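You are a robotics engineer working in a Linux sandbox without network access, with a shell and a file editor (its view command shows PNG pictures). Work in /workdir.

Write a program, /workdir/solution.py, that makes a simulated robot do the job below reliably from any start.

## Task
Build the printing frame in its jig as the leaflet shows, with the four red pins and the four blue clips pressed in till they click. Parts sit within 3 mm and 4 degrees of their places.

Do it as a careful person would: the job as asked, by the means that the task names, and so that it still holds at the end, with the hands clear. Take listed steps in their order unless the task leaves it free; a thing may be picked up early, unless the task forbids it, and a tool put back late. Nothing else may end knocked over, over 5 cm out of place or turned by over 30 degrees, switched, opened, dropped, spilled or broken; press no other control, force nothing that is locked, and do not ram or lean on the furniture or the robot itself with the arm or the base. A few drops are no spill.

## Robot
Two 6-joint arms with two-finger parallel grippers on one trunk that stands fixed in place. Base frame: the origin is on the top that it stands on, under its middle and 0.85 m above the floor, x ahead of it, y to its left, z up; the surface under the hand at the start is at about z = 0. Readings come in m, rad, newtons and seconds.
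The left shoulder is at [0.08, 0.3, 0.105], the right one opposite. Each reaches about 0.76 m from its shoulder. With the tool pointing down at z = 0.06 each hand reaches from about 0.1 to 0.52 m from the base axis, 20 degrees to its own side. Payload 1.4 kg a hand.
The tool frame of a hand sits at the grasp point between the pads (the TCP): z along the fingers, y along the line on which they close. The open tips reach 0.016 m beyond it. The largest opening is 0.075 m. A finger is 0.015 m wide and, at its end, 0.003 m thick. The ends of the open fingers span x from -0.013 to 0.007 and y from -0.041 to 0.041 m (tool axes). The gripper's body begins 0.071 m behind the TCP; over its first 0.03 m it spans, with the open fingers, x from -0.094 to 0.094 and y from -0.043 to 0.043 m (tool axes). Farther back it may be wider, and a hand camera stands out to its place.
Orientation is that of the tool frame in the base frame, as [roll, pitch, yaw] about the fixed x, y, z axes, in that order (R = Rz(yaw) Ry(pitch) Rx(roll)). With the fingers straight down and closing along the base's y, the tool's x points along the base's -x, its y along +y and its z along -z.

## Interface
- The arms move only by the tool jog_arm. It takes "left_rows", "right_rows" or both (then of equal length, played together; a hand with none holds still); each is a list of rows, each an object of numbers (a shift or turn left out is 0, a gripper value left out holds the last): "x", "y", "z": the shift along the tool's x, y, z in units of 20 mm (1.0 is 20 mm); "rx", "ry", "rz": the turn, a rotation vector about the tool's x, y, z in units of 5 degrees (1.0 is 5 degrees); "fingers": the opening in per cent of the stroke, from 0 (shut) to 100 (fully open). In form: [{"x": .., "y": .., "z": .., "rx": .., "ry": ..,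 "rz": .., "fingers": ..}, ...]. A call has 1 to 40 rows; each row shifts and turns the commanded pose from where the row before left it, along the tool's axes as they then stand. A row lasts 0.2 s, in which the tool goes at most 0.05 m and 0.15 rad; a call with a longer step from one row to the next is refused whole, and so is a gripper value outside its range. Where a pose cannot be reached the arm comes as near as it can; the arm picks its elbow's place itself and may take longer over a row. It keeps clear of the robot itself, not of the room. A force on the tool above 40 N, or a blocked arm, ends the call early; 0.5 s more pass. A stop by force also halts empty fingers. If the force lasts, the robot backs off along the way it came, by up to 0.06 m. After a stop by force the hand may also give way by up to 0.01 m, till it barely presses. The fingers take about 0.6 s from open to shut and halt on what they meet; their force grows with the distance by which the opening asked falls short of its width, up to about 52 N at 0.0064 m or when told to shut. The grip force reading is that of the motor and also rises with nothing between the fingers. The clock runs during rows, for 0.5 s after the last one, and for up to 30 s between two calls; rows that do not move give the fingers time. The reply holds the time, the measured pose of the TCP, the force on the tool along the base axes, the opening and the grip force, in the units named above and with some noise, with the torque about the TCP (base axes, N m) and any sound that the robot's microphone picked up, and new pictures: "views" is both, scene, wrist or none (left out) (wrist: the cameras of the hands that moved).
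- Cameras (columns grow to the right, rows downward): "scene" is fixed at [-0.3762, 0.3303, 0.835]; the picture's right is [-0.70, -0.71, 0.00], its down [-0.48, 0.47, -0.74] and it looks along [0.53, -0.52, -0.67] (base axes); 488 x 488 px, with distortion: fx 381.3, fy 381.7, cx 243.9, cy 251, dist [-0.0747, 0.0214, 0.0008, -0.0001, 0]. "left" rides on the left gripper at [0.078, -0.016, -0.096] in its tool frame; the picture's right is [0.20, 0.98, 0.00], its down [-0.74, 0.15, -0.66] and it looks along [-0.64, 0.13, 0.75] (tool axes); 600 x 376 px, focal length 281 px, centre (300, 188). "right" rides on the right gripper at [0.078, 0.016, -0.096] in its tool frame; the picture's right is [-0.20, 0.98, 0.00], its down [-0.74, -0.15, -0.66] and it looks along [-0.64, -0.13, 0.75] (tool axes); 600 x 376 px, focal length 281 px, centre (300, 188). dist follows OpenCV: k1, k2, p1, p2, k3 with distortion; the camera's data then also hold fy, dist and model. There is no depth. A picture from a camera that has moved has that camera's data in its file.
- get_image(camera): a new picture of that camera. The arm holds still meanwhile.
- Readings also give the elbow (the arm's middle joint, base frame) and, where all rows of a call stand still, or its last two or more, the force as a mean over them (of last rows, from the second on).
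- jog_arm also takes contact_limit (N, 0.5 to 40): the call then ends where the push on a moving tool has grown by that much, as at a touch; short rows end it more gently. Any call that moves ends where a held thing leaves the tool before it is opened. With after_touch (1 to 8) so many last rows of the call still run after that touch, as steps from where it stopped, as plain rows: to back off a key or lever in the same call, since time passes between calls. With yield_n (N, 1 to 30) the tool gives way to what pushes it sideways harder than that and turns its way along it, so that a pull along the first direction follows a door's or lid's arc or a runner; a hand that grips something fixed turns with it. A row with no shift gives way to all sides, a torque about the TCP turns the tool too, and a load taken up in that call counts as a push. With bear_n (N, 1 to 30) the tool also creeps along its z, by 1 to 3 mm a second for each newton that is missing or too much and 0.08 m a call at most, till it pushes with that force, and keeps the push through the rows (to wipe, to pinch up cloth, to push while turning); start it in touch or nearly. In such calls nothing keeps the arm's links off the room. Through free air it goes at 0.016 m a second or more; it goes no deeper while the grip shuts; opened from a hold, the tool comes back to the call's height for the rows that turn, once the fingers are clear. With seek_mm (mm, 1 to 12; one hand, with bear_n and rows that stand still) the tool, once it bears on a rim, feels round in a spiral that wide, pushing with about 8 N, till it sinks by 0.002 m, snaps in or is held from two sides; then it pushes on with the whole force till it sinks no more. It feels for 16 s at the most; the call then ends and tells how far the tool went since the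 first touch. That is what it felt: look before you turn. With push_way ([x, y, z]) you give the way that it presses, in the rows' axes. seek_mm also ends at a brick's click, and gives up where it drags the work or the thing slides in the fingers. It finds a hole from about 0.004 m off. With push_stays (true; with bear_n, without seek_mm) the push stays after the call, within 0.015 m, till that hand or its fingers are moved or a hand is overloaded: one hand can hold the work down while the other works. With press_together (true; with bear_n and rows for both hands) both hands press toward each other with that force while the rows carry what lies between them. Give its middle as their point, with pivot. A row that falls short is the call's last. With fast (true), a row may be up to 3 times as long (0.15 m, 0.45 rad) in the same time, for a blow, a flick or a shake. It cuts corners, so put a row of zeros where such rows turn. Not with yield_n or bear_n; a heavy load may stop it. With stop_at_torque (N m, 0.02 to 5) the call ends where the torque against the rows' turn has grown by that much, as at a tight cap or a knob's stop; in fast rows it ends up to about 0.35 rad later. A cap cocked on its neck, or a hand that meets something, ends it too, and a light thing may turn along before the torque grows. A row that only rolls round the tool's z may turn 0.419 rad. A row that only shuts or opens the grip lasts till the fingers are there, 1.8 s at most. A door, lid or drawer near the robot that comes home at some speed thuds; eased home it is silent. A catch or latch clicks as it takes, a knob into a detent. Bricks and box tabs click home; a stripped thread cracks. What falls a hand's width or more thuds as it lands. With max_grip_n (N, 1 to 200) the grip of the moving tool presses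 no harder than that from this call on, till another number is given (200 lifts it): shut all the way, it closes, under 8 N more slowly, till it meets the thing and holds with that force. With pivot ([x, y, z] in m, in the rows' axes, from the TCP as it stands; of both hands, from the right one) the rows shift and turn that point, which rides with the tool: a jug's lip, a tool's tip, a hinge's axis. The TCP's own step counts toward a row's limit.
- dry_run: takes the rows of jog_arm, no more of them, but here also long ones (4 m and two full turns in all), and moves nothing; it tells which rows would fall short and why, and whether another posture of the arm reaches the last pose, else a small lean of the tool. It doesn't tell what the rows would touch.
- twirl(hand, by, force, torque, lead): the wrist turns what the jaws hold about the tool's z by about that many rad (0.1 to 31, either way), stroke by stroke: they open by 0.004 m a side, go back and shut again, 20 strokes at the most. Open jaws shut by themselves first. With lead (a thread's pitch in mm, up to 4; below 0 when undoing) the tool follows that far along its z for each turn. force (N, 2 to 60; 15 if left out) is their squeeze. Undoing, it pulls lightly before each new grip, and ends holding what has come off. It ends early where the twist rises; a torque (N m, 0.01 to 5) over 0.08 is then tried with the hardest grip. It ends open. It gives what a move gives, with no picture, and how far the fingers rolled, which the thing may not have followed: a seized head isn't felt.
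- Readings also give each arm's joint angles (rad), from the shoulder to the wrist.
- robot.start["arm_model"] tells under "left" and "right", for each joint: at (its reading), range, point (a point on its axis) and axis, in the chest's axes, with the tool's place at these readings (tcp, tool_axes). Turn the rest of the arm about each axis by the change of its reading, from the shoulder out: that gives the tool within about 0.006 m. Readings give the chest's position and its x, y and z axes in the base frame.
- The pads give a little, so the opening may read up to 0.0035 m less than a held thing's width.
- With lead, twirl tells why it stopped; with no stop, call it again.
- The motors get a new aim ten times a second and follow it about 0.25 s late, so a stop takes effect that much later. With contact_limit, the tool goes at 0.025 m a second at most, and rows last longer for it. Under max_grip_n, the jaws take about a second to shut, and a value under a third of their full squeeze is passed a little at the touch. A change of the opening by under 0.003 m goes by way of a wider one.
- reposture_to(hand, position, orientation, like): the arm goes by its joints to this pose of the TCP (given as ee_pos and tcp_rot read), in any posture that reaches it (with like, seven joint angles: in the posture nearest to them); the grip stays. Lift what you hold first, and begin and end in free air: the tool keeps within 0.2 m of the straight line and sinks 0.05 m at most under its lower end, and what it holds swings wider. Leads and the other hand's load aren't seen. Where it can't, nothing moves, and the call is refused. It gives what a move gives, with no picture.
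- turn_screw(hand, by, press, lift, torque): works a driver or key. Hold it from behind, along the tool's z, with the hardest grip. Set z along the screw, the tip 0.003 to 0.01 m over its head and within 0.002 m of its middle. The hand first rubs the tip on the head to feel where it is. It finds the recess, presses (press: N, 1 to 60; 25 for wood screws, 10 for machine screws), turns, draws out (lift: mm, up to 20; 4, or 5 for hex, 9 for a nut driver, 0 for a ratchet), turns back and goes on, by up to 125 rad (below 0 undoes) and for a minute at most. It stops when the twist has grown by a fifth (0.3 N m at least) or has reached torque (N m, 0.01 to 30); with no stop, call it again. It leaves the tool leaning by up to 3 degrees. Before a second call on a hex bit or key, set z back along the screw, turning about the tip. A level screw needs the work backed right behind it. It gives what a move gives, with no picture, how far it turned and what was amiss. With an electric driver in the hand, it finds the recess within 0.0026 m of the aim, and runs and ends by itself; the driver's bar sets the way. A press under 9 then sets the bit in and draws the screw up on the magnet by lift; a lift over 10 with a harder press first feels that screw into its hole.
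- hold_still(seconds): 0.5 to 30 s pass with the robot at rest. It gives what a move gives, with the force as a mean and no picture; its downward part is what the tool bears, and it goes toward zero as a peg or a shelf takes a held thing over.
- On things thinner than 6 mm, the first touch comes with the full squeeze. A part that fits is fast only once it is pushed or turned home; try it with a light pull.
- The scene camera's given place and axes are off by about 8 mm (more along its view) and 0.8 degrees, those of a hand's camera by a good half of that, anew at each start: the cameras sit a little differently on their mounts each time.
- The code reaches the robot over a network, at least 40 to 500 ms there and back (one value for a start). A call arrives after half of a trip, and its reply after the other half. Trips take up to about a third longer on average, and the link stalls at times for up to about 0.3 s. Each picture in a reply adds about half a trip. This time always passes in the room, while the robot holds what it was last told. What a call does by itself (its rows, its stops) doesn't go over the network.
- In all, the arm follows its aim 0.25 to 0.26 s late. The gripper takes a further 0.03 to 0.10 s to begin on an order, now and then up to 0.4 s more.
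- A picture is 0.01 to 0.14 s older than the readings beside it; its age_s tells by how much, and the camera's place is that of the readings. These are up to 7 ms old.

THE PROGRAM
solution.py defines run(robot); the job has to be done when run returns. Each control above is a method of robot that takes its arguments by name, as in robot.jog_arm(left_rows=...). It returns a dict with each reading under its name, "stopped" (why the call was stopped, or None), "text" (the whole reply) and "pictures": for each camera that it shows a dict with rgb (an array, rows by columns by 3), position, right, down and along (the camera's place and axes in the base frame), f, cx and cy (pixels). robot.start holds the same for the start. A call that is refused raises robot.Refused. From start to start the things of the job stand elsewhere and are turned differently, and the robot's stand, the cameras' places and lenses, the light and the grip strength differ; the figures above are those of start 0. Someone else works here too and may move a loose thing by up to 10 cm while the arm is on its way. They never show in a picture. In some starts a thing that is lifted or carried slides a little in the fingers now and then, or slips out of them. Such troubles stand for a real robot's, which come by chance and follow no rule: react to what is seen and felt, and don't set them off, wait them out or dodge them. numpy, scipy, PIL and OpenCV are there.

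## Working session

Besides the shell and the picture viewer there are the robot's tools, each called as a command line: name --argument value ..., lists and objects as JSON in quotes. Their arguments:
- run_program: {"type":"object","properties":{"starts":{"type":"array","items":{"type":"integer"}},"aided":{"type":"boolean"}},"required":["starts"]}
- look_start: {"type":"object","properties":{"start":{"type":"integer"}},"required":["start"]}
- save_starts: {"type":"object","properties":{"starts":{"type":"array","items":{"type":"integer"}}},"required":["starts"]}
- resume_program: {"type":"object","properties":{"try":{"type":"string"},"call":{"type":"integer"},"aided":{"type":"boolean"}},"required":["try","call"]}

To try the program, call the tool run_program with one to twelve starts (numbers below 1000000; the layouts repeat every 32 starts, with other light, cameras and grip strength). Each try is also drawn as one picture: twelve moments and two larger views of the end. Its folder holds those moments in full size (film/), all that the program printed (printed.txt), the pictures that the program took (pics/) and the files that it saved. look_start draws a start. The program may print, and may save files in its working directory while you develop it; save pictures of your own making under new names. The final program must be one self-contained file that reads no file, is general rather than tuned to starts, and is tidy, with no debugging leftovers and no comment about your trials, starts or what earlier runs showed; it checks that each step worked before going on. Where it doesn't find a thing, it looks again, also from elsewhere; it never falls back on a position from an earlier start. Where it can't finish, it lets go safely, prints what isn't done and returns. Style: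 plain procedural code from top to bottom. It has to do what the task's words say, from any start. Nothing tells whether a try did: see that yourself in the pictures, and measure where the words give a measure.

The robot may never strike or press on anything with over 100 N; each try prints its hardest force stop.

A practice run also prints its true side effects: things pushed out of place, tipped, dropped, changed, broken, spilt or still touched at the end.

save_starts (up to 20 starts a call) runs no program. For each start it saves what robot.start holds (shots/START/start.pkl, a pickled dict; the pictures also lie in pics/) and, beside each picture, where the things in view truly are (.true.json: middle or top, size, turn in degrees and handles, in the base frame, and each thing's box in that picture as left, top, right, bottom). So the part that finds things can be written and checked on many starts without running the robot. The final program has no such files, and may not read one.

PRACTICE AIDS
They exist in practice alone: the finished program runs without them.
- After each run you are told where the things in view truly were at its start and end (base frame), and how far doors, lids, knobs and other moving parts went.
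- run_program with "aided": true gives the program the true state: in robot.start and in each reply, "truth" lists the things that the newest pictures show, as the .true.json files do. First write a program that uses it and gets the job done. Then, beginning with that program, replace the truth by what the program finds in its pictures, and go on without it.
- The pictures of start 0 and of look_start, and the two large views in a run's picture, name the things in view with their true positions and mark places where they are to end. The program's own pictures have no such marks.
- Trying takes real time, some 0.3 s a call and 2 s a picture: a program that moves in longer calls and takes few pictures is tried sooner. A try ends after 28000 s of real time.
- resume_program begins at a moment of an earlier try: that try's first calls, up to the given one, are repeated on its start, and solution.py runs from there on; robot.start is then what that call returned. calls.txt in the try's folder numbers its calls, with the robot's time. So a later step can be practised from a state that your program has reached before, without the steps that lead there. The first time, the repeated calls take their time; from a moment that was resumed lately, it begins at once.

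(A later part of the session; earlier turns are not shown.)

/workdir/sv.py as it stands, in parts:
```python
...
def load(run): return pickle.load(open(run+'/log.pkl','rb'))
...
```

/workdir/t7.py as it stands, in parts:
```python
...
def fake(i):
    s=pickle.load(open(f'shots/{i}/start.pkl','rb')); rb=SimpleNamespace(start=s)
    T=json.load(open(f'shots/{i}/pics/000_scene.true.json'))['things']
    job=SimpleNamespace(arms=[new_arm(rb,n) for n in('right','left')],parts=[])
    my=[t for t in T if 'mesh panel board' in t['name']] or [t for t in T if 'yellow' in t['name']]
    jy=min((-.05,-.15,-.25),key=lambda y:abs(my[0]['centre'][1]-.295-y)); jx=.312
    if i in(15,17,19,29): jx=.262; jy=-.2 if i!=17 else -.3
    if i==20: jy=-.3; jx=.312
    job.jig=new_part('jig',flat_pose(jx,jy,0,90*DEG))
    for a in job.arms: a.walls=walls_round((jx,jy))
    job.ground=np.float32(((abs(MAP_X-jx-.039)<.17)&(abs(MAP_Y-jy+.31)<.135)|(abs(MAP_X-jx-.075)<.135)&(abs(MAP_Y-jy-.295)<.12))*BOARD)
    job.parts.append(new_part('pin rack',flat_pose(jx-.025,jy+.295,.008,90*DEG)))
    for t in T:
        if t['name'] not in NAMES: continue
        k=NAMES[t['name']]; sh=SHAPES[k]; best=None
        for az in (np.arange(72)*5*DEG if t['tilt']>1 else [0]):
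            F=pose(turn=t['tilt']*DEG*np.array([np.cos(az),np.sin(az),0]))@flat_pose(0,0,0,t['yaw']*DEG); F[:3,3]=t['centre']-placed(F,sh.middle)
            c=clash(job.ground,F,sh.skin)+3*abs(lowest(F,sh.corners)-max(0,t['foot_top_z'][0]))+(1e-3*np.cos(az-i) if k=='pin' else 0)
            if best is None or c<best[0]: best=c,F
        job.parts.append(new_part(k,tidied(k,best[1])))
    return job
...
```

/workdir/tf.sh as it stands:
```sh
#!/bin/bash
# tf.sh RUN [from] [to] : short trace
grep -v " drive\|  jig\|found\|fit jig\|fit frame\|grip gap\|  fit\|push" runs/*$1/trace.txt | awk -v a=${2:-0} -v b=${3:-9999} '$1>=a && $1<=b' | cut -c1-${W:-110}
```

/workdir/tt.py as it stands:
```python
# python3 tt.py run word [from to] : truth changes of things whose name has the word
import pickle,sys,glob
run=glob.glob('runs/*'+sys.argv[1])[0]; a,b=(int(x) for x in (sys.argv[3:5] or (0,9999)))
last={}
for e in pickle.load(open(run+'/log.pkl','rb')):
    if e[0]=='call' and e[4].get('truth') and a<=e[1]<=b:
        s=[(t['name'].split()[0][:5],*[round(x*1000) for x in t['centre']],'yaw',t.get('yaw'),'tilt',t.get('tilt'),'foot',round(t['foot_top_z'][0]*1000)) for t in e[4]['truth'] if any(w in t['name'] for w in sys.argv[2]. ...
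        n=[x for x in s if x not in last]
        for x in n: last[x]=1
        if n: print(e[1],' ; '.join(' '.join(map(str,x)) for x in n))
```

View /workdir/v/a.png

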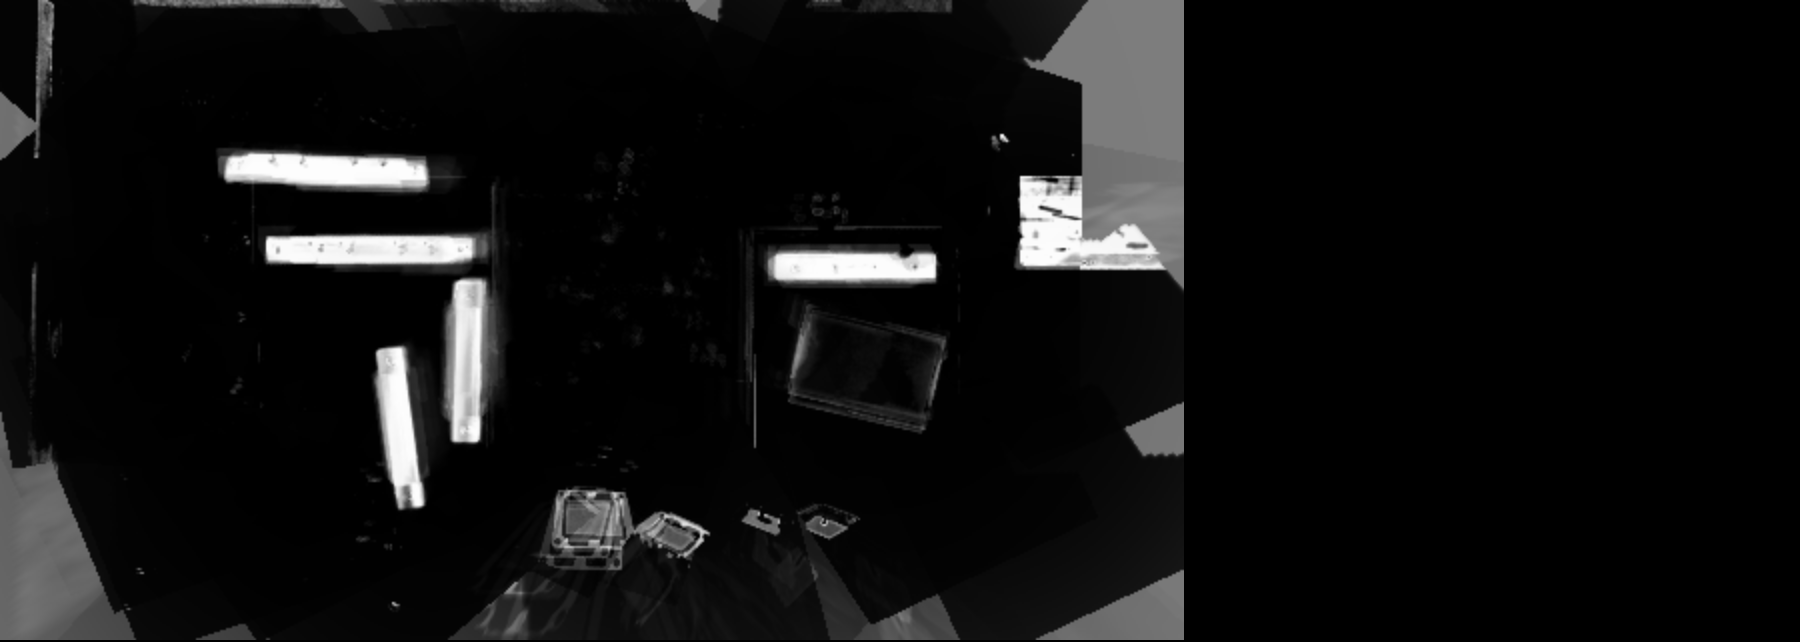

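```bash
cd /workdir; ./tf.sh 023_start2 | grep -v "  at" | awk '$1>=150' | cut -c1-100
```

```text
152 618s goal 318 -31 16 seat
162 642s sits short bar True -1.7 -0.4 0.1 | -0.0 -0.2 -0.6
164 646s sits short bar True -1.7 -0.5 -0.4 | -0.1 -0.1 -0.5
164 646s CHECKPOINT short bar
164 646s plan pin 249 111 16 tilt 0 right cost 1.1 g 80 tooltilt 10 open 34 18
165 651s plan pin 248 110 17 tilt 0 right cost 1.1 g 80 tooltilt 10 open 34 18
173 663s goal 404 -261 27 seat
182 683s sits pin True 0.0 0.4 1.0 | 1.1 -0.1 -0.2
184 686s SOUND snap
187 691s CHECKPOINT pin
187 691s plan pin 224 151 16 tilt 0 right cost 1.6 g 220 tooltilt 10 open 34 18
189 702s plan pin 224 151 16 tilt 0 right cost 1.6 g 220 tooltilt 10 open 34 18
195 711s goal 233 -261 27 seat
201 728s sits pin True -0.4 -0.7 -0.1 | -0.5 0.2 0.2
208 739s sits pin True 0.1 0.2 -4.8 | -0.7 0.7 -99.8
208 739s press right tilt 12
212 746s SOUND snap
214 750s CHECKPOINT pin
214 750s plan pin 272 216 33 tilt 0 left cost 2.3 g 300 tooltilt 20 open 34 18
217 768s plan pin 273 213 31 tilt 0 left cost 2.3 g 300 tooltilt 20 open 34 18
225 780s goal 404 -31 27 seat
234 799s sits pin True -0.8 0.0 1.1 | 0.9 -0.8 0.1
236 802s SOUND snap
239 807s CHECKPOINT pin
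239 807s plan pin 278 266 23 tilt 0 left cost 1.0 g 404 tooltilt 10 open 34 18
240 815s plan pin 279 266 24 tilt 0 left cost 1.1 g 368 tooltilt 10 open 34 18
241 818s plan pin 278 266 25 tilt 0 left cost 1.0 g 404 tooltilt 10 open 34 18
242 821s plan pin 278 266 27 tilt 0 left cost 1.0 g 404 tooltilt 10 open 34 18
246 828s goal 234 -31 27 seat
255 847s sits pin True -0.4 -0.3 0.0 | -0.5 -0.2 -0.6
257 850s SOUND snap
260 855s CHECKPOINT pin
260 855s plan mesh 421 160 15 tilt 0 left cost 1.9 g 44 tooltilt 10 open 28 2
261 860s plan mesh 422 159 16 tilt 0 left cost 1.9 g 44 tooltilt 10 open 28 2
270 873s goal 318 -146 36 seat
280 895s sits mesh True -1.1 0.7 0.1 | 0.1 0.4 0.0
281 896s SHORT ar as the arm can: row 1 (row 1: the arm can't take that pose from this posture; shor
282 897s STUCK the left arm was stopped: it could not follow
284 900s plan mesh 319 -148 44 tilt 0 right cost 0.5 g 108 tooltilt 0 open 28 2
287 918s plan mesh 319 -148 43 tilt 1 right cost 0.9 g 108 tooltilt 1 open 28 2
291 925s goal 318 -146 36 seat
300 941s sits mesh False 1.7 3.0 3.3 | 0.1 -0.3 0.3
309 956s sits mesh False 2.3 -2.0 3.7 | -0.9 -0.4 -0.0
318 971s sits mesh False 3.2 -0.5 1.6 | -0.5 -1.1 0.2
327 987s sits mesh False 0.2 -4.5 2.3 | -1.2 -0.3 0.2
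336 1002s sits mesh False 1.5 2.9 1.2 | 1.0 -0.1 0.0
337 1004s STUCK the mesh does not go into its place
341 1011s plan mesh 316 -148 46 tilt 1 right cost 0.5 g 108 tooltilt 1 open 28 2
342 1013s plan mesh 315 -147 45 tilt 1 right cost 0.5 g 108 tooltilt 1 open 28 2
347 1021s goal 318 -146 36 seat
356 1036s sits mesh False 1.8 3.6 1.7 | 0.7 -0.0 0.3
365 1052s sits mesh False 0.8 4.1 2.2 | 0.4 -0.1 -0.0
376 1070s sits mesh False 1.8 4.0 2.5 | 0.9 -0.6 0.1
385 1085s sits mesh False 2.1 4.2 2.4 | 0.6 -0.3 0.3
392 1098s sits mesh False 1.9 3.4 2.3 | 0.6 -0.5 0.2
393 1100s STUCK the mesh does not go into its place
397 1107s plan mesh 316 -146 45 tilt 1 right cost 0.5 g 108 tooltilt 1 open 28 2
398 1109s plan mesh 315 -147 43 tilt 1 right cost 0.6 g 108 tooltilt 1 open 28 2
403 1117s goal 318 -146 36 seat
409 1129s sits mesh True 1.3 0.1 -0.3 | -0.2 -0.1 0.3
412 1137s sits mesh True 0.4 -0.5 -1.2 | 0.2 0.0 -0.1
412 1137s CHECKPOINT mesh
412 1137s plan clip 424 -605 11 tilt 14 right cost 3.0 g 84 tooltilt 28 open 38 2
413 1144s plan clip 425 -605 11 tilt 15 right cost 3.7 g 124 tooltilt 8 open 75 2
414 1150s plan clip 424 -605 10 tilt 13 right cost 3.2 g 84 tooltilt 28 open 38 2
415 1158s plan clip 425 -605 10 tilt 15 right cost 3.8 g 124 tooltilt 8 open 75 2
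423 1176s goal 400 -196 42 seat
432 1196s sits clip True -0.3 -0.2 -0.4 | 0.1 0.1 -0.5
439 1207s sits clip True 0.9 -0.3 -0.5 | -0.9 -0.3 -1.1
439 1207s press right tilt 12
443 1214s SOUND snap
450 1223s STOPPED stopped in row 3 (right hand): the force on the tool passed its limit at 41 N (the
451 1224s STUCK the right arm was stopped: stopped in row 3 (right hand): the force on the tool pass
452 1226s sits clip True 0.5 -0.3 -1.3 | -1.3 -0.2 -1.1
452 1226s STUCK the clip did not click
452 1226s press right tilt 12
465 1245s STOPPED stopped in row 3 (right hand): the force on the tool passed its limit at 40 N (the
466 1246s STUCK the right arm was stopped: stopped in row 3 (right hand): the force on the tool pass
467 1249s sits clip True 0.5 -0.4 -1.6 | -1.5 0.0 -1.3
467 1249s STUCK the clip did not click
467 1249s press right tilt 12
480 1267s STOPPED stopped in row 1 (right hand): the force on the tool passed its limit at 41 N (the
481 1268s STUCK the right arm was stopped: stopped in row 1 (right hand): the force on the tool pass
482 1270s sits clip True 0.4 -0.5 -1.7 | -1.6 0.1 -1.3
482 1270s STUCK the clip did not click
```

```bash
cd /workdir; python3 tt.py 023_start2 mesh 280 430 | cut -c1-70 | awk 'NR%1==0' | head -90 | paste - - 
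```

```text
280 yello 312 -151 44 yaw 90.0 tilt 0 foot 36 ; blue 481 -600 12 yaw 7	290 yello 313 -151 44 yaw 90.0 tilt 0 foot 36
291 yello 314 -152 76 yaw 90.0 tilt 0 foot 68	292 yello 312 -149 64 yaw 90.0 tilt 1 foot 55
293 yello 312 -150 52 yaw 90.0 tilt 1 foot 43	295 yello 311 -149 53 yaw 90.0 tilt 1 foot 44
296 yello 312 -148 53 yaw 90.0 tilt 1 foot 44	297 yello 313 -149 53 yaw 90.0 tilt 1 foot 44
298 yello 311 -148 53 yaw 90.0 tilt 1 foot 44	299 yello 313 -150 53 yaw 90.0 tilt 0 foot 44
300 yello 310 -148 47 yaw 90.0 tilt 1 foot 39	301 yello 310 -149 58 yaw 90.0 tilt 1 foot 49
302 yello 312 -149 52 yaw 90.0 tilt 1 foot 43	305 yello 313 -148 54 yaw 90.0 tilt 1 foot 45
306 yello 311 -150 52 yaw 90.0 tilt 1 foot 43	307 yello 310 -148 52 yaw 90.0 tilt 1 foot 42
308 yello 312 -149 53 yaw 89.0 tilt 1 foot 43	309 yello 315 -148 48 yaw 90.0 tilt 0 foot 39
310 yello 315 -149 59 yaw 90.0 tilt 1 foot 51	311 yello 311 -150 54 yaw 90.0 tilt 1 foot 45
312 yello 312 -151 52 yaw 90.0 tilt 1 foot 43	313 yello 311 -150 51 yaw 90.0 tilt 1 foot 42
314 yello 312 -149 53 yaw 90.0 tilt 1 foot 44	315 yello 313 -150 52 yaw 90.0 tilt 1 foot 44
316 yello 312 -149 52 yaw 90.0 tilt 1 foot 44	317 yello 313 -152 52 yaw 90.0 tilt 1 foot 43
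318 yello 313 -147 46 yaw 90.0 tilt 1 foot 36	319 yello 312 -147 60 yaw 90.0 tilt 1 foot 50
320 yello 312 -149 50 yaw 90.0 tilt 1 foot 41	321 yello 315 -150 53 yaw 90.0 tilt 0 foot 45
322 yello 315 -152 52 yaw 89.0 tilt 0 foot 44	323 yello 314 -151 51 yaw 90.0 tilt 1 foot 43
324 yello 313 -149 52 yaw 90.0 tilt 0 foot 44	326 yello 314 -150 52 yaw 90.0 tilt 0 foot 43
327 yello 317 -150 47 yaw 90.0 tilt 1 foot 38	328 yello 317 -151 60 yaw 90.0 tilt 1 foot 52
329 yello 311 -149 51 yaw 90.0 tilt 1 foot 42	330 yello 314 -149 53 yaw 90.0 tilt 1 foot 45
331 yello 313 -150 54 yaw 90.0 tilt 1 foot 45	332 yello 313 -149 54 yaw 90.0 tilt 1 foot 45
336 yello 309 -148 46 yaw 90.0 tilt 2 foot 36	337 yello 308 -149 59 yaw 90.0 tilt 2 foot 50
338 yello 312 -151 73 yaw 90.0 tilt 0 foot 65	339 yello 310 -151 47 yaw 91.0 tilt 0 foot 39
340 yello 310 -150 46 yaw 90.0 tilt 2 foot 36	346 yello 310 -149 48 yaw 90.0 tilt 2 foot 36
347 yello 309 -152 81 yaw 90.0 tilt 2 foot 69	348 yello 311 -149 67 yaw 90.0 tilt 1 foot 58
349 yello 312 -150 51 yaw 90.0 tilt 1 foot 42	350 yello 312 -151 54 yaw 90.0 tilt 1 foot 44
351 yello 311 -149 54 yaw 90.0 tilt 1 foot 45	352 yello 310 -150 52 yaw 90.0 tilt 1 foot 43
354 yello 313 -148 55 yaw 90.0 tilt 1 foot 46	355 yello 311 -150 53 yaw 90.0 tilt 1 foot 45
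356 yello 309 -149 46 yaw 90.0 tilt 1 foot 37	357 yello 309 -149 59 yaw 90.0 tilt 2 foot 49
358 yello 312 -150 52 yaw 90.0 tilt 1 foot 44	359 yello 311 -149 52 yaw 90.0 tilt 1 foot 43
361 yello 312 -149 53 yaw 90.0 tilt 1 foot 45	362 yello 311 -151 54 yaw 90.0 tilt 1 foot 46
364 yello 312 -149 54 yaw 90.0 tilt 1 foot 45	365 yello 308 -150 46 yaw 90.0 tilt 1 foot 38
366 yello 308 -151 58 yaw 90.0 tilt 1 foot 49	367 yello 310 -149 51 yaw 90.0 tilt 1 foot 41
368 yello 315 -151 52 yaw 90.0 tilt 1 foot 44	369 yello 312 -149 55 yaw 90.0 tilt 1 foot 46
370 yello 313 -150 51 yaw 90.0 tilt 1 foot 43	371 yello 311 -149 53 yaw 90.0 tilt 1 foot 45
373 yello 312 -150 53 yaw 90.0 tilt 1 foot 45	375 yello 311 -151 51 yaw 90.0 tilt 1 foot 42
376 yello 308 -148 47 yaw 90.0 tilt 2 foot 36	378 yello 310 -149 54 yaw 90.0 tilt 1 foot 45
379 yello 312 -148 53 yaw 90.0 tilt 1 foot 45	381 yello 312 -148 54 yaw 90.0 tilt 0 foot 46
382 yello 311 -150 53 yaw 90.0 tilt 1 foot 43	383 yello 312 -150 53 yaw 90.0 tilt 1 foot 44
384 yello 310 -150 53 yaw 90.0 tilt 1 foot 45	385 yello 308 -148 47 yaw 90.0 tilt 1 foot 37
386 yello 308 -149 59 yaw 90.0 tilt 1 foot 50	388 yello 311 -149 54 yaw 90.0 tilt 1 foot 46
391 yello 311 -150 53 yaw 90.0 tilt 1 foot 44	392 yello 309 -148 47 yaw 90.0 tilt 1 foot 37
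393 yello 310 -148 59 yaw 90.0 tilt 1 foot 49	394 yello 313 -150 75 yaw 90.0 tilt 1 foot 66
395 yello 309 -149 47 yaw 90.0 tilt 1 foot 37	396 yello 309 -150 46 yaw 90.0 tilt 2 foot 36
402 yello 309 -148 49 yaw 90.0 tilt 2 foot 36	403 yello 310 -151 81 yaw 90.0 tilt 2 foot 69
404 yello 311 -149 66 yaw 90.0 tilt 1 foot 56	406 yello 313 -151 52 yaw 89.0 tilt 1 foot 43
```

```bash
cd /workdir; export OMP_NUM_THREADS=1; python3 - <<'E'
from dbg import *
L=pickle.load(open('runs/023_start2/log.pkl','rb'))
for e in L:
    if e[0]=='call' and e[1] in(280,281,282):
        print(e[1],e[2],str(e[3])[:300]); print([l for l in e[4]['text'].split('\n') if 'short' in l], e[4]['left_joint angles'], e[4]['left_ee_pos'],e[4]['right_ee_pos'],e[4]['right_elbow'])
print(pickle.load(open('shots/2/start.pkl','rb'))['arm_model']['left'])
E
grep -h SHORT runs/*/trace.txt | cut -c1-150 | head -20; awk '$1>=439 && $1<=452' runs/023_start2/trace.txt | cut -c1-150
```

```text
280 jog_arm {'left_rows': [{'x': -0.24232499281622855, 'y': -0.35336936226460813, 'z': 0.16462857910020198, 'rx': 0.31475121402756867, 'ry': -0.24831161465605586, 'rz': -0.06969404278702213}, {'x': -0.0008782654111999522, 'y': -0.026869807100990753, 'z': 0.09176752885286239, 'rx': 0.02175708889834319, 'ry': -0.
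[] [0.915, 0.688, 0.0, 1.14, 1.232, 1.721, 0.885] [0.3165, -0.0478, 0.0598] [0.1437, -0.6182, 0.2181] [0.0732, -0.3479, 0.367]
281 jog_arm {'left_rows': [{'x': 0, 'fingers': 29.333333333333332}], 'views': 'none'}
["left hand out of reach, approached as far as the arm can: row 1 (row 1: the arm can't take that pose from this posture; short by 0.0 m and 0.052 rad)"] [0.913, 0.691, 0.0, 1.136, 1.234, 1.724, 0.883] [0.3179, -0.0469, 0.0593] [0.1437, -0.6182, 0.2181] [0.0732, -0.3479, 0.367]
282 reposture_to {'hand': 'left', 'position': [0.3179, -0.0469, 0.0593], 'orientation': [3.107, 0.169, 3.115], 'like': [0.913, 0.691, 0.0, 1.136, 1.234, 1.724, 0.883]}
[] [0.913, 0.691, 0.0, 1.136, 1.234, 1.726, 0.883] [0.3181, -0.0468, 0.0593] [0.1437, -0.6182, 0.2181] [0.0732, -0.3479, 0.367]
{'at': [0.00855, 0.43249, 0.0, 1.33291, 1.37672, 1.5502, 0.0178], 'range': [[-2.58309, 3.01942], [-1.53589, 2.05949], [0.0, 0.0], [0.03491, 3.05433], [-1.53589, 1.53589], [0.03491, 3.10669], [-2.05949, 2.05949]], 'point': [[0.06, 0.3, -0.0409], [0.08, 0.2998, 0.0], [0.08, 0.2998, 0.0], [0.1906, 0.2989, 0.2397], [0.4426, 0.2967, 0.2512], [0.4821, 0.2964, 0.1772], [0.4425, 0.296, 0.1419]], 'axis': [[0.0, 0.0, -1.0], [0.0086, 1.0, 0.0], [0.0, 0.0, 0.0], [0.0086, 1.0, 0.0], [0.0086, 1.0, 0.0], [1.0, -0.0086, -0.0005], [0.0007, 0.0207, 0.9998]], 'slides': [False, False, False, False, False, False, False], 'tcp': [0.3985, 0.2929, 0.011], 'tool_axes': [[-1.0, -0.0092, 0.0009], [-0.0092, 0.9997, -0.0207], [-0.0007, -0.0207, -0.9998]]}
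451 1122s SHORT  as far as the arm can: row 3 (row 3: joint 4 at its end (1 is at the shoulder); short by 0.004 m and 0.0 rad)
281 896s SHORT ar as the arm can: row 1 (row 1: the arm can't take that pose from this posture; short by 0.0 m and 0.052 rad)
439 1207s   drive r 7 err -1.0 -0.3 -1.1 | -0.2 -0.4 0.1 dq -2 -6 2 -5 2 -2 bias 4 -3 -6 5 -4 6 way ---+-+
439 1207s   fit frame pic 439 q0.79/160 0.2 -1.6 -0.8 | 0.1 -0.1 0.2
439 1207s   fit clip pic 439 q0.95/154 2.0 1.4 1.5 | -0.9 -0.4 -0.6
439 1207s sits clip True 0.9 -0.3 -0.5 | -0.9 -0.3 -1.1
439 1207s press right tilt 12
440 1209s   drive r 7 err 0.0 -0.9 0.4 | 0.2 0.0 0.2 dq -1 1 0 1 -3 2 bias 4 -3 -6 5 -3 6 way -++-++
440 1209s   fit frame pic 440 q0.80/173 -0.1 -1.0 -0.6 | 0.1 0.0 0.2
441 1211s   drive r 3 err -1.4 -0.2 -0.6 | -0.2 -0.4 -0.2 dq -1 -3 0 -5 1 -5 bias 4 -3 -6 6 -3 7 way +++-+-
442 1212s   drive r 2 err 0.4 -0.4 0.1 | -0.0 0.1 -0.1 dq -1 -0 1 0 1 -3 bias 5 -2 -6 6 -3 8 way ++++++
443 1214s SOUND snap
443 1214s   drive r 4 err 0.4 0.3 -3.7 | 0.0 0.1 -0.1 dq 2 -4 -9 15 -0 0 bias 5 -2 -6 6 -3 8 way +++-++
444 1215s   push 403.3 -194.9 66.6 [1.1, -0.9, 19.4]
445 1216s   push 402.5 -195.1 66.1 [-0.6, -1.2, 24.5]
446 1218s   push 401.1 -195.5 61.8 [-1.4, -2.1, 26.6]
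447 1219s   push 400.6 -195.9 60.9 [0.9, -0.4, 31.3]
448 1220s   push 400.3 -196.0 60.7 [1.5, -0.3, 35.4]
449 1222s   push 400.1 -196.0 60.4 [1.6, -0.4, 39.7]
450 1223s STOPPED stopped in row 3 (right hand): the force on the tool passed its limit at 41 N (the readings are from after the stop); the commanded 
451 1224s STUCK the right arm was stopped: stopped in row 3 (right hand): the force on the tool passed its limit at 41 N (the readings are from after 
452 1226s   drive r 9 err -0.5 1.0 -3.3 | -0.1 -0.3 -0.0 dq 3 -4 -7 7 -0 2 bias 5 -2 -6 6 -3 8 way ---+++
452 1226s   fit frame pic 452 q0.80/185 0.2 -1.6 -0.6 | 0.1 -0.1 0.2
452 1226s   fit clip pic 452 q0.94/151 -0.5 -0.0 -0.9 | -0.4 0.2 -0.0
452 1226s sits clip True 0.5 -0.3 -1.3 | -1.3 -0.2 -1.1
452 1226s STUCK the clip did not click
452 1226s press right tilt 12
```

```bash
cd /workdir; export OMP_NUM_THREADS=1; python3 - <<'E'
s=open('t7.py').read()
s=s.replace("rb=SimpleNamespace(start=s)","rb=SimpleNamespace(start=s,Refused=KeyError,reposture_to=lambda **k:s)")
s=s.replace("    for a in job.arms: a.walls","    job.work=job.jig\n    for a in job.arms: a.walls")
open('t7.py','w').write(s)
E
(python3 t7.py $(seq 0 15) > o1.txt 2>&1 & python3 t7.py $(seq 16 31) > o2.txt 2>&1; wait); cat o1.txt o2.txt
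```

```text
0 2s | r1 r0 | r0 r1 | r3t28 r2t10 l2t10 l1 | l2t10 | r3t11 r1 r7t28e r1
1 2s | r1 r1 | r0 r1 | r3t20 l4t35 l1t10 l0 | l1 | r6t25 r1 r6t28
2 4s | r1 r1t17 | r0 r7S r1 | r1t10 r1 l2t10 l1 | l2t10 | r7t26e r3t28 r8t22e r1
3 5s | r1 r1 | r7t4S r1 r1 | l20t35S r8t35 r8t36 l7t35 r1 | l2t10 | r9t28e r1 r9t35 r4t23
4 2s | r1 r1 | r0 r1 | r1 r1 r1t10 l1 | l2t10 | r1 r1 r5t22 r3t25
5 2s | r1 r0 | r1 r1 | r5t28 r1 l2t10 l5t3 | l2t10 | r3t20 r1 r6t28 r3t20
6 6s | r1 r1t15 | r0 r7S r1 | r1 r1 r1t10 r1 | r1t10 | XXclip[ 0.58 -0.61]/0 XXclip[ 0.53 -0.71]/8 r5t19 r1
7 4s | r1 r0 | r1 r10t21S r1 | r1 r2t10 r7t28 l1 | l2t10 | r1 r1 r6t28 r1
8 3s | r1 r1 | r1 r1 | r3t20 l5t28 l2t10 l1 | l1 | r4t12 r1 XXclip[ 0.66 -0.36]/0 XXclip[ 0.16 -0.35]/0
9 2s | r4t20 r1 | r7S r1 r1 | r2t10 r2t10 l2t10 | l1 | r2t10 r2e r6t28 r1
10 2s | r3t9 r1 | r0 r1 | r1t10 l2t10 l1t10 l1t4 | l1 | r1t10 r1 r6t18e r1
11 2s | r1 r2t20 | r1 r1 | r3t20 r1 l2t10 l1 | l2t10 | r3t28 r1t9 r1 r1t10
12 2s | r1 r0 | r0 r1 | r1 r2t10 l2t10 l1 | l2t10 | r2t13 r2t20 r3t20 r1
13 3s | r1 r0 | r0 r1 | r1 r1 l3t33 l1 | r1t10 | r3t18 r1t3 XXclip[ 0.53 -0.6 ]/13 r3t19
14 3s | r1 r1 | r1t4 r8t34 | r1 r1 r1t10 r0 | r1t10 | r1 r5t20e r4t20 r1
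15 4s | r1 r0 | r1t10 r7t5S r1 | r1 r3t28 r1 l1t10 | r1 | r5t20e r1 r2 r3t10e
16 2s | r1 r1 | r0 r0 | r2t10 r1 r1t10 r1 | r1t10 | r1
17 5s | r1 r8 | r7t10S r1 r0 | r6 r1 r1 r1 | r1 | r6t28 r1 r7t27 XXclip[ 0.53 -0.68]/0
18 4s | r1 r1 | r0 r1t10 | r2t10 r0 l5t35 r0 | r1t10 | r10t35e r3t20 XXclip[ 0.54 -0.69]/10 r1t10
19 3s | r1 r0 | r7S r1t10 r0 | r1 r4t28 r1t10 l4t24 | r1 | r2t10 r1 r2t11 r5t20e
20 6s | r1 r1 | r1 r0 | r1 r11t37 r1 r0 | r0 | r4t20 r1 r10t28e r1
21 2s | r1 r0 | r0 r1 | r1 r1 r8t28 l1 | l2t10 | r1 r1 r5t21 r3t20
22 4s | r1 r1 | r8t23S r1 r1 | r1 l3t20 l1t10 l0 | l1 | r1t10 r1 r3t20 r1
23 4s | r10t35 r1 | r0 r0 | r1 r0 r1 r0 | r1t10 | XXclip[ 0.41 -0.7 ]/26 r2t10 r4t18 r1
24 2s | r1 r1 | r0 r1 | l9t35 l2t10 l1t10 l1 | l1 | r1 r1 r2t10 r1
25 1s | r1 r1t10 | r1 r1 | r3t28 r2t10 l2t10 l1t10 | l2t10 | r1t10 r1 r9t35
26 4s | r1 r1 | r1 r1 | r2t10 r0 r1t10 l2t10 | r1t10 | r10t35e r2t10 XXclip[ 0.52 -0.7 ]/12 r2t10
27 5s | r1 r1 | r1 r8t10S r1 | r2t10 r0 r1t10 r2 | r1t10 | r6t24e r2t10 XXclip[ 0.53 -0.66]/11 r1
28 3s | r1 r0 | r0 r1 | r1 r1 r1t10 l1 | l2t10 | r1 r1 r9t35 r4t25
29 3s | r1 r0 | r1t10 r2t10 | r1 r4t28 l2t10 l1t10 | r1t10 | r2t10 r2t19 XXclip[ 0.48 -0.64]/14 r1
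30 3s | r1t5 r0 | r12t35S r1 r1 | r3t20 r2t10 l2t10 l1 | l2t10 | r2t19 r2t10 r1 r1
31 4s | r1 r1 | r7S r1 r1 | r1 r0 l1t10 l1 | l1 | r1t10 r1t10 r7t28e r1
```

```bash
cd /workdir; ./tf.sh 023_start2 0 152 | cut -c1-100; python3 tt.py 023_start2 short 85 150 | head -12; python3 tt.py 023_start2 pin 210 246 | cut -c1-150| head -20
```

```text
13 68s errors -0 -0 -0 -4 -16 0 / 0 4 -1 -31 13 27 / 3 2 15 -1 4 3 /
44 250s errors -5 6 0 3 -18 0 / 10 6 -1 -43 -32 -15 / -2 -3 -1 -1 3 3 /
61 387s CHECKPOINT survey
61 387s plan long bar 167 -513 20 tilt 15 right cost 1.3 g 36 tooltilt 15 open 46 1
63 401s plan long bar 169 -510 23 tilt 16 right cost 1.3 g 36 tooltilt 16 open 46 1
67 408s goal 404 -147 16 seat
69 421s   at -2.7 3.9 24.0 | 0.6 2.2 0.7
70 422s   at -3.1 2.5 11.9 | 0.2 0.3 -0.2
71 424s   at 1.1 2.4 12.2 | -0.1 0.2 0.3
76 432s   at -1.5 0.1 5.0 | 0.0 0.3 -0.0
76 432s sits long bar False -1.5 0.1 5.0 | 0.0 0.3 -0.0
77 434s   at -2.6 0.8 19.1 | 0.2 0.1 -0.2
78 435s   at 0.5 0.3 12.4 | -0.2 0.1 0.2
83 443s   at 0.5 1.0 2.3 | 0.4 -0.8 0.1
83 443s sits long bar True 0.5 1.0 2.3 | 0.4 -0.8 0.1
85 446s sits long bar True 0.4 0.8 -1.1 | 1.0 0.3 0.0
85 446s CHECKPOINT long bar
85 446s plan long bar 271 -458 25 tilt 0 right cost 0.5 g 36 tooltilt 0 open 46 1
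86 453s plan long bar 271 -458 24 tilt 0 right cost 0.5 g 36 tooltilt 0 open 46 1
93 464s goal 232 -147 16 seat
95 476s   at -0.4 1.3 21.3 | 0.0 1.6 -0.1
96 478s   at 0.4 0.2 12.3 | 0.1 0.4 -0.1
103 488s   at -0.5 0.5 -0.2 | 0.6 -0.1 0.1
103 488s sits long bar True -0.5 0.5 -0.2 | 0.6 -0.1 0.1
105 491s sits long bar True -0.9 0.8 -1.3 | 0.4 0.3 0.2
105 491s CHECKPOINT long bar
105 491s plan short bar 494 -421 20 tilt 0 right cost 0.8 g 0 tooltilt 0 open 46 1
106 498s plan short bar 493 -421 20 tilt 0 right cost 0.8 g 0 tooltilt 0 open 46 1
115 511s goal 318 -262 16 seat
116 520s   at -0.8 -2.7 28.3 | 0.0 -0.1 0.3
117 522s   at -0.0 -2.3 15.2 | -0.0 -0.2 0.3
120 527s   at -1.0 -1.6 10.9 | 0.0 0.1 0.0
120 527s sits short bar False -1.0 -1.6 10.9 | 0.0 0.1 0.0
121 529s   at -2.2 -1.1 21.3 | -0.1 0.6 0.0
122 530s   at 0.8 -2.6 16.0 | 0.0 -0.3 -0.2
124 535s   at -1.1 -1.6 10.3 | -0.1 0.5 0.2
124 535s sits short bar False -1.1 -1.6 10.3 | -0.1 0.5 0.2
125 537s   at -3.5 -1.1 22.1 | -0.2 0.7 -0.1
126 538s   at -0.2 -3.1 14.8 | -0.1 0.1 -0.3
129 544s   at 0.3 0.3 -0.1 | 0.0 0.1 -0.0
129 544s sits short bar True 0.3 0.3 -0.1 | 0.0 0.1 -0.0
131 547s sits short bar True 0.1 0.7 0.1 | 0.8 0.2 -0.1
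131 547s CHECKPOINT short bar
131 547s plan short bar 412 -339 20 tilt 18 right cost 1.7 g 38 tooltilt 18 open 46 1
132 551s STUCK the short bar is no longer where it was
133 558s plan short bar 411 -336 20 tilt 0 right cost 7.2 g 0 tooltilt 0 open 46 269
134 571s plan short bar 411 -337 20 tilt 0 right cost 7.2 g 0 tooltilt 0 open 46 269
139 582s goal 275 -485 8 station
144 597s plan short bar 277 -485 24 tilt 0 right cost 0.8 g 36 tooltilt 0 open 46 1
146 608s plan short bar 277 -484 20 tilt 0 right cost 0.8 g 36 tooltilt 0 open 46 1
152 618s goal 318 -31 16 seat
85 short 403 -340 20 yaw -2.0 tilt 0 foot 8 ; short 486 -424 20 yaw 7.0 tilt 0 foot 8
114 short 486 -424 20 yaw 8.0 tilt 0 foot 8
115 short 484 -424 52 yaw 7.0 tilt 1 foot 39
116 short 310 -267 57 yaw 1.0 tilt 0 foot 44
117 short 311 -267 43 yaw 1.0 tilt 0 foot 31
118 short 311 -267 43 yaw 0.0 tilt 0 foot 30
119 short 312 -267 44 yaw 0.0 tilt 0 foot 32
120 short 310 -267 40 yaw 0.0 tilt 0 foot 27
121 short 310 -266 50 yaw 0.0 tilt 1 foot 37
123 short 311 -267 44 yaw 0.0 tilt 0 foot 32
124 short 310 -267 39 yaw 0.0 tilt 1 foot 26
125 short 308 -265 51 yaw 0.0 tilt 1 foot 37
210 red 398 -264 36 yaw 144.0 tilt 1 foot 19 ; red 273 263 25 yaw 26.0 tilt 0 foot 8 ; red 228 -265 38 yaw -103.0 tilt 1 foot 21 ; red 268 208 26 yaw 
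211 red 228 -265 37 yaw -103.0 tilt 1 foot 21
212 red 228 -265 34 yaw -103.0 tilt 0 foot 18
214 red 228 -265 35 yaw -103.0 tilt 0 foot 18
224 red 268 208 27 yaw 66.0 tilt 1 foot 10
225 red 274 263 25 yaw 26.0 tilt 0 foot 8 ; red 267 210 60 yaw 66.0 tilt 1 foot 44
226 red 397 -38 76 yaw 26.0 tilt 1 foot 59
227 red 397 -35 60 yaw 26.0 tilt 1 foot 43
228 red 399 -32 59 yaw 27.0 tilt 1 foot 42
229 red 396 -35 62 yaw 26.0 tilt 1 foot 45
230 red 399 -35 61 yaw 26.0 tilt 1 foot 44
231 red 398 -34 57 yaw 26.0 tilt 1 foot 40
232 red 396 -33 58 yaw 26.0 tilt 1 foot 41
233 red 399 -37 61 yaw 26.0 tilt 1 foot 44
234 red 398 -265 36 yaw 144.0 tilt 0 foot 19 ; red 397 -35 43 yaw 26.0 tilt 2 foot 26
235 red 397 -35 40 yaw 26.0 tilt 2 foot 23
236 red 398 -35 35 yaw 26.0 tilt 2 foot 18
238 red 398 -264 36 yaw 144.0 tilt 0 foot 19 ; red 397 -34 35 yaw 26.0 tilt 1 foot 18
245 red 274 264 25 yaw 26.0 tilt 0 foot 8
246 red 273 262 60 yaw 26.0 tilt 0 foot 44
```

```bash
cd /workdir; ./tf.sh 023_start12 | grep -v "  at" | awk '$1>=170' | cut -c1-100; grep found runs/023_start12/trace.txt | cut -c8-
```

```text
172 560s sits short bar False -1.8 -0.9 11.0 | -0.0 0.1 -0.1
178 570s sits short bar True 1.2 0.7 -0.5 | 0.0 -0.0 -0.1
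180 573s sits short bar True 1.1 1.1 -0.7 | 1.1 -0.1 -0.1
180 573s CHECKPOINT short bar
180 573s plan short bar 416 -358 19 tilt 0 right cost 0.6 g 36 tooltilt 0 open 46 1
181 578s plan short bar 416 -358 19 tilt 0 right cost 0.6 g 36 tooltilt 0 open 46 1
185 584s goal 317 -35 16 seat
191 601s sits short bar True -0.5 -0.5 0.1 | 0.0 0.8 0.5
193 604s sits short bar True -0.4 -0.4 -1.1 | 0.3 0.2 0.4
193 604s CHECKPOINT short bar
193 604s plan pin 213 153 17 tilt 0 right cost 1.6 g 80 tooltilt 10 open 34 18
194 610s STUCK the pin is no longer where it was
197 630s plan pin 476 -38 31 tilt 8 right cost 1.7 g 224 tooltilt 13 open 34 18
200 650s STUCK the pin is no longer where it was
201 656s plan pin 494 -47 16 tilt 0 right cost 2.7 g 16 tooltilt 20 open 34 18
203 667s plan pin 493 -49 15 tilt 0 right cost 2.2 g 192 tooltilt 20 open 34 18
205 677s plan pin 493 -49 15 tilt 0 right cost 2.2 g 192 tooltilt 20 open 34 18
214 691s goal 403 -265 26 seat
218 703s sits pin True -1.4 -0.2 -1.6 | 0.5 1.0 0.1
225 714s sits pin True -1.1 0.8 -3.9 | 0.3 0.2 -39.6
225 714s press right tilt 12
229 723s SOUND snap
231 728s CHECKPOINT pin
231 728s plan pin 183 93 15 tilt 0 right cost 0.8 g 0 tooltilt 0 open 34 18
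232 734s plan pin 183 93 15 tilt 0 right cost 0.8 g 0 tooltilt 0 open 34 18
238 744s goal 233 -265 26 seat
247 763s STUCK the pin is not seen in the fingers
252 780s plan pin 208 27 48 tilt 16 right cost 1.2 g 116 tooltilt 9 open 34 18
253 786s STUCK the pin is no longer where it was
256 806s plan pin 214 13 22 tilt 6 right cost 0.6 g 216 tooltilt 6 open 34 18
259 828s STUCK the pin is no longer where it was
262 848s plan pin 199 212 9 tilt 88 left cost 14.3 g 476 tooltilt 7 open 34 390
263 858s plan pin 199 212 7 tilt 73 left cost 14.3 g 464 tooltilt 7 open 34 390
267 867s goal 427 100 17 station
271 880s plan pin 409 100 25 tilt 90 right cost 7.8 g 444 tooltilt 35 open 34 18
275 901s plan pin 408 101 26 tilt 90 right cost 7.8 g 444 tooltilt 35 open 34 18
283 911s STUCK the fingers missed the pin
285 915s plan pin 314 154 24 tilt 6 right cost 2.3 g 120 tooltilt 14 open 34 18
287 927s STUCK the pin is no longer where it was
290 948s plan pin 398 361 21 tilt 179 left cost 18.3 g 512 tooltilt 39 open 34 390
 found jig 316 -150 12 yaw 90 tilt 0
 found long bar 266 -467 24 yaw 91 tilt 0
 found long bar 214 -468 23 yaw -89 tilt 0
 found short bar 416 -358 19 yaw -179 tilt 0
 found short bar 417 -422 19 yaw 1 tilt 0
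 found pin 494 -47 16 yaw 0 tilt 0
 found pin 314 154 24 yaw 91 tilt 6
 found pin 183 93 15 yaw 0 tilt 0
 found pin 213 153 17 yaw 0 tilt 0
 found mesh 431 147 15 yaw 90 tilt 0
 found clip 377 -556 13 yaw 48 tilt 0
 found clip 83 -457 4 yaw 82 tilt 0
 found clip 518 -557 12 yaw 155 tilt 0
 found clip 464 -626 8 yaw 73 tilt 7
 found pin rack 291 144 19 yaw 90 tilt 0
s STUCK no way to grasp the pin was found
s STUCK no way to grasp the pin was found
```

```bash
cd /workdir; awk '$1>=240 && $1<=252' runs/023_start12/trace.txt | cut -c1-130; python3 tt.py 023_start12 pin,short 244 251 | cut -c1-250; python3 sv.py -1.5 023_start12 241,247
```

```text
240 753s   drive r 4 err -2.8 -0.3 -2.3 | 0.1 -0.4 0.4 dq -3 3 -13 3 -3 4 bias 2 6 -9 2 1 6 way +++-+-
240 753s   fit pin pic 240 q0.69/17 0.2 -0.4 -0.1 | -0.4 -0.5 0.0
240 753s   grip gap 16.3 mid 0.6 -0.3 21.0
240 753s   fit jig pic 240 q0.97/68 -0.3 -0.5 0.5 | -0.0 -0.1 -0.1
240 753s   fit short bar pic 240 q0.97/90 0.0 0.1 -0.0 | -0.0 -0.0 -0.0
240 753s   at 3.5 -0.5 19.3 | -0.1 -0.9 -0.4
241 754s   drive r 2 err -0.8 -0.5 -0.7 | 0.0 0.1 -0.0 dq -2 4 -6 4 -0 -3 bias 3 5 -8 1 1 7 way +++++-
241 754s   fit pin pic 241 q0.66/17 -0.7 -0.2 0.2 | -0.2 1.1 0.0
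241 754s   grip gap 16.3 mid 0.9 -0.1 20.9
241 754s   fit jig pic 241 q0.97/70 -0.5 0.3 0.0 | -0.0 -0.1 -0.0
241 754s   fit short bar pic 241 q0.96/83 0.1 -0.0 -0.0 | 0.0 -0.0 0.0
241 754s   at 0.7 -0.1 18.7 | 0.3 1.2 -0.0
242 756s   drive r 2 err -0.8 1.2 -1.1 | -0.1 -0.2 -0.1 dq 5 -0 -5 2 1 3 bias 2 5 -6 0 1 7 way +-+--+
243 757s   drive r 2 err -1.6 0.6 -0.6 | -0.0 -0.4 -0.1 dq 2 -0 -4 -3 -0 1 bias 1 5 -6 1 1 6 way --+---
244 758s   drive r 2 err -0.4 -0.8 -0.7 | -0.0 -0.2 -0.1 dq -3 -2 -2 1 0 -6 bias 2 5 -5 1 1 6 way --++--
245 759s   drive r 2 err 0.4 -0.5 -0.8 | 0.0 0.1 -0.1 dq -2 0 -3 5 -0 -4 bias 3 5 -5 1 1 7 way ++++-+
246 760s   drive r 2 err -0.4 -0.1 -0.2 | 0.0 -0.0 0.0 dq -1 1 -2 1 -0 -1 bias 3 5 -4 1 1 7 way +++--+
247 763s   drive r 10 err 0.0 0.7 -1.5 | -0.2 -0.1 0.2 dq -0 -3 -4 5 3 3 bias 3 5 -4 1 1 7 way +++--+
247 763s   fit pin pic 247 q0.45/6 -0.0 0.0 -0.1 | 0.1 -0.4 -0.0
247 763s STUCK the pin is not seen in the fingers
249 773s   drive r 40 err -21.1 -59.4 -8.0 | 13.2 -5.9 -1.1 dq -28 -22 12 176 -192 -33 bias 7 9 -7 -3 1 11 way +++--+
250 777s   drive r 16 err -22.4 -61.6 -32.5 | 12.7 -8.1 -0.8 dq -21 -67 -20 230 -222 -21 bias 7 9 -7 -3 1 11 way +++-++
252 780s   drive r 7 err 18.2 38.8 -6.9 | -9.5 5.7 0.6 dq 15 3 4 -118 159 18 bias 3 8 -8 1 1 7 way ++-+++
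252 780s plan pin 208 27 48 tilt 16 right cost 1.2 g 116 tooltilt 9 open 34 18
244 short 312 -35 28 yaw 180.0 tilt 0 foot 16 ; short 313 -266 28 yaw 0.0 tilt 0 foot 16 ; red 398 -266 35 yaw 23.0 tilt 0 foot 18 ; red 228 -267 62 yaw -131.0 tilt 1 foot 45 ; red 195 213 7 yaw -19.0 tilt 75 foot -8 ; red 311 153 25 yaw -98.0 tilt 3
245 red 227 -267 62 yaw -131.0 tilt 1 foot 45
246 red 227 -267 61 yaw -131.0 tilt 1 foot 45
247 short 311 -266 28 yaw 0.0 tilt 0 foot 16 ; red 396 -266 35 yaw 22.0 tilt 0 foot 18 ; red 227 -265 42 yaw -132.0 tilt 1 foot 26
248 short 394 193 31 yaw 153.0 tilt 6 foot 17 ; short 280 -16 51 yaw -27.0 tilt 9 foot 27 ; red 356 -54 66 yaw -5.0 tilt 9 foot 48 ; red 204 26 56 yaw -132.0 tilt 15 foot 37 ; red 393 357 25 yaw -156.0 tilt 180 foot 8
249 short 394 193 30 yaw 153.0 tilt 6 foot 16 ; short 280 -17 50 yaw -27.0 tilt 9 foot 26 ; red 356 -54 65 yaw -4.0 tilt 9 foot 46 ; red 205 26 55 yaw -132.0 tilt 15 foot 36
250 short 394 192 30 yaw 153.0 tilt 5 foot 16 ; short 282 -18 45 yaw -28.0 tilt 5 foot 25 ; red 358 -57 57 yaw -4.0 tilt 7 foot 39 ; red 206 24 52 yaw -132.0 tilt 14 foot 33
251 short 394 193 31 yaw 153.0 tilt 5 foot 17 ; red 357 -56 58 yaw -4.0 tilt 8 foot 40 ; red 206 24 53 yaw -140.0 tilt 12 foot 34
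```

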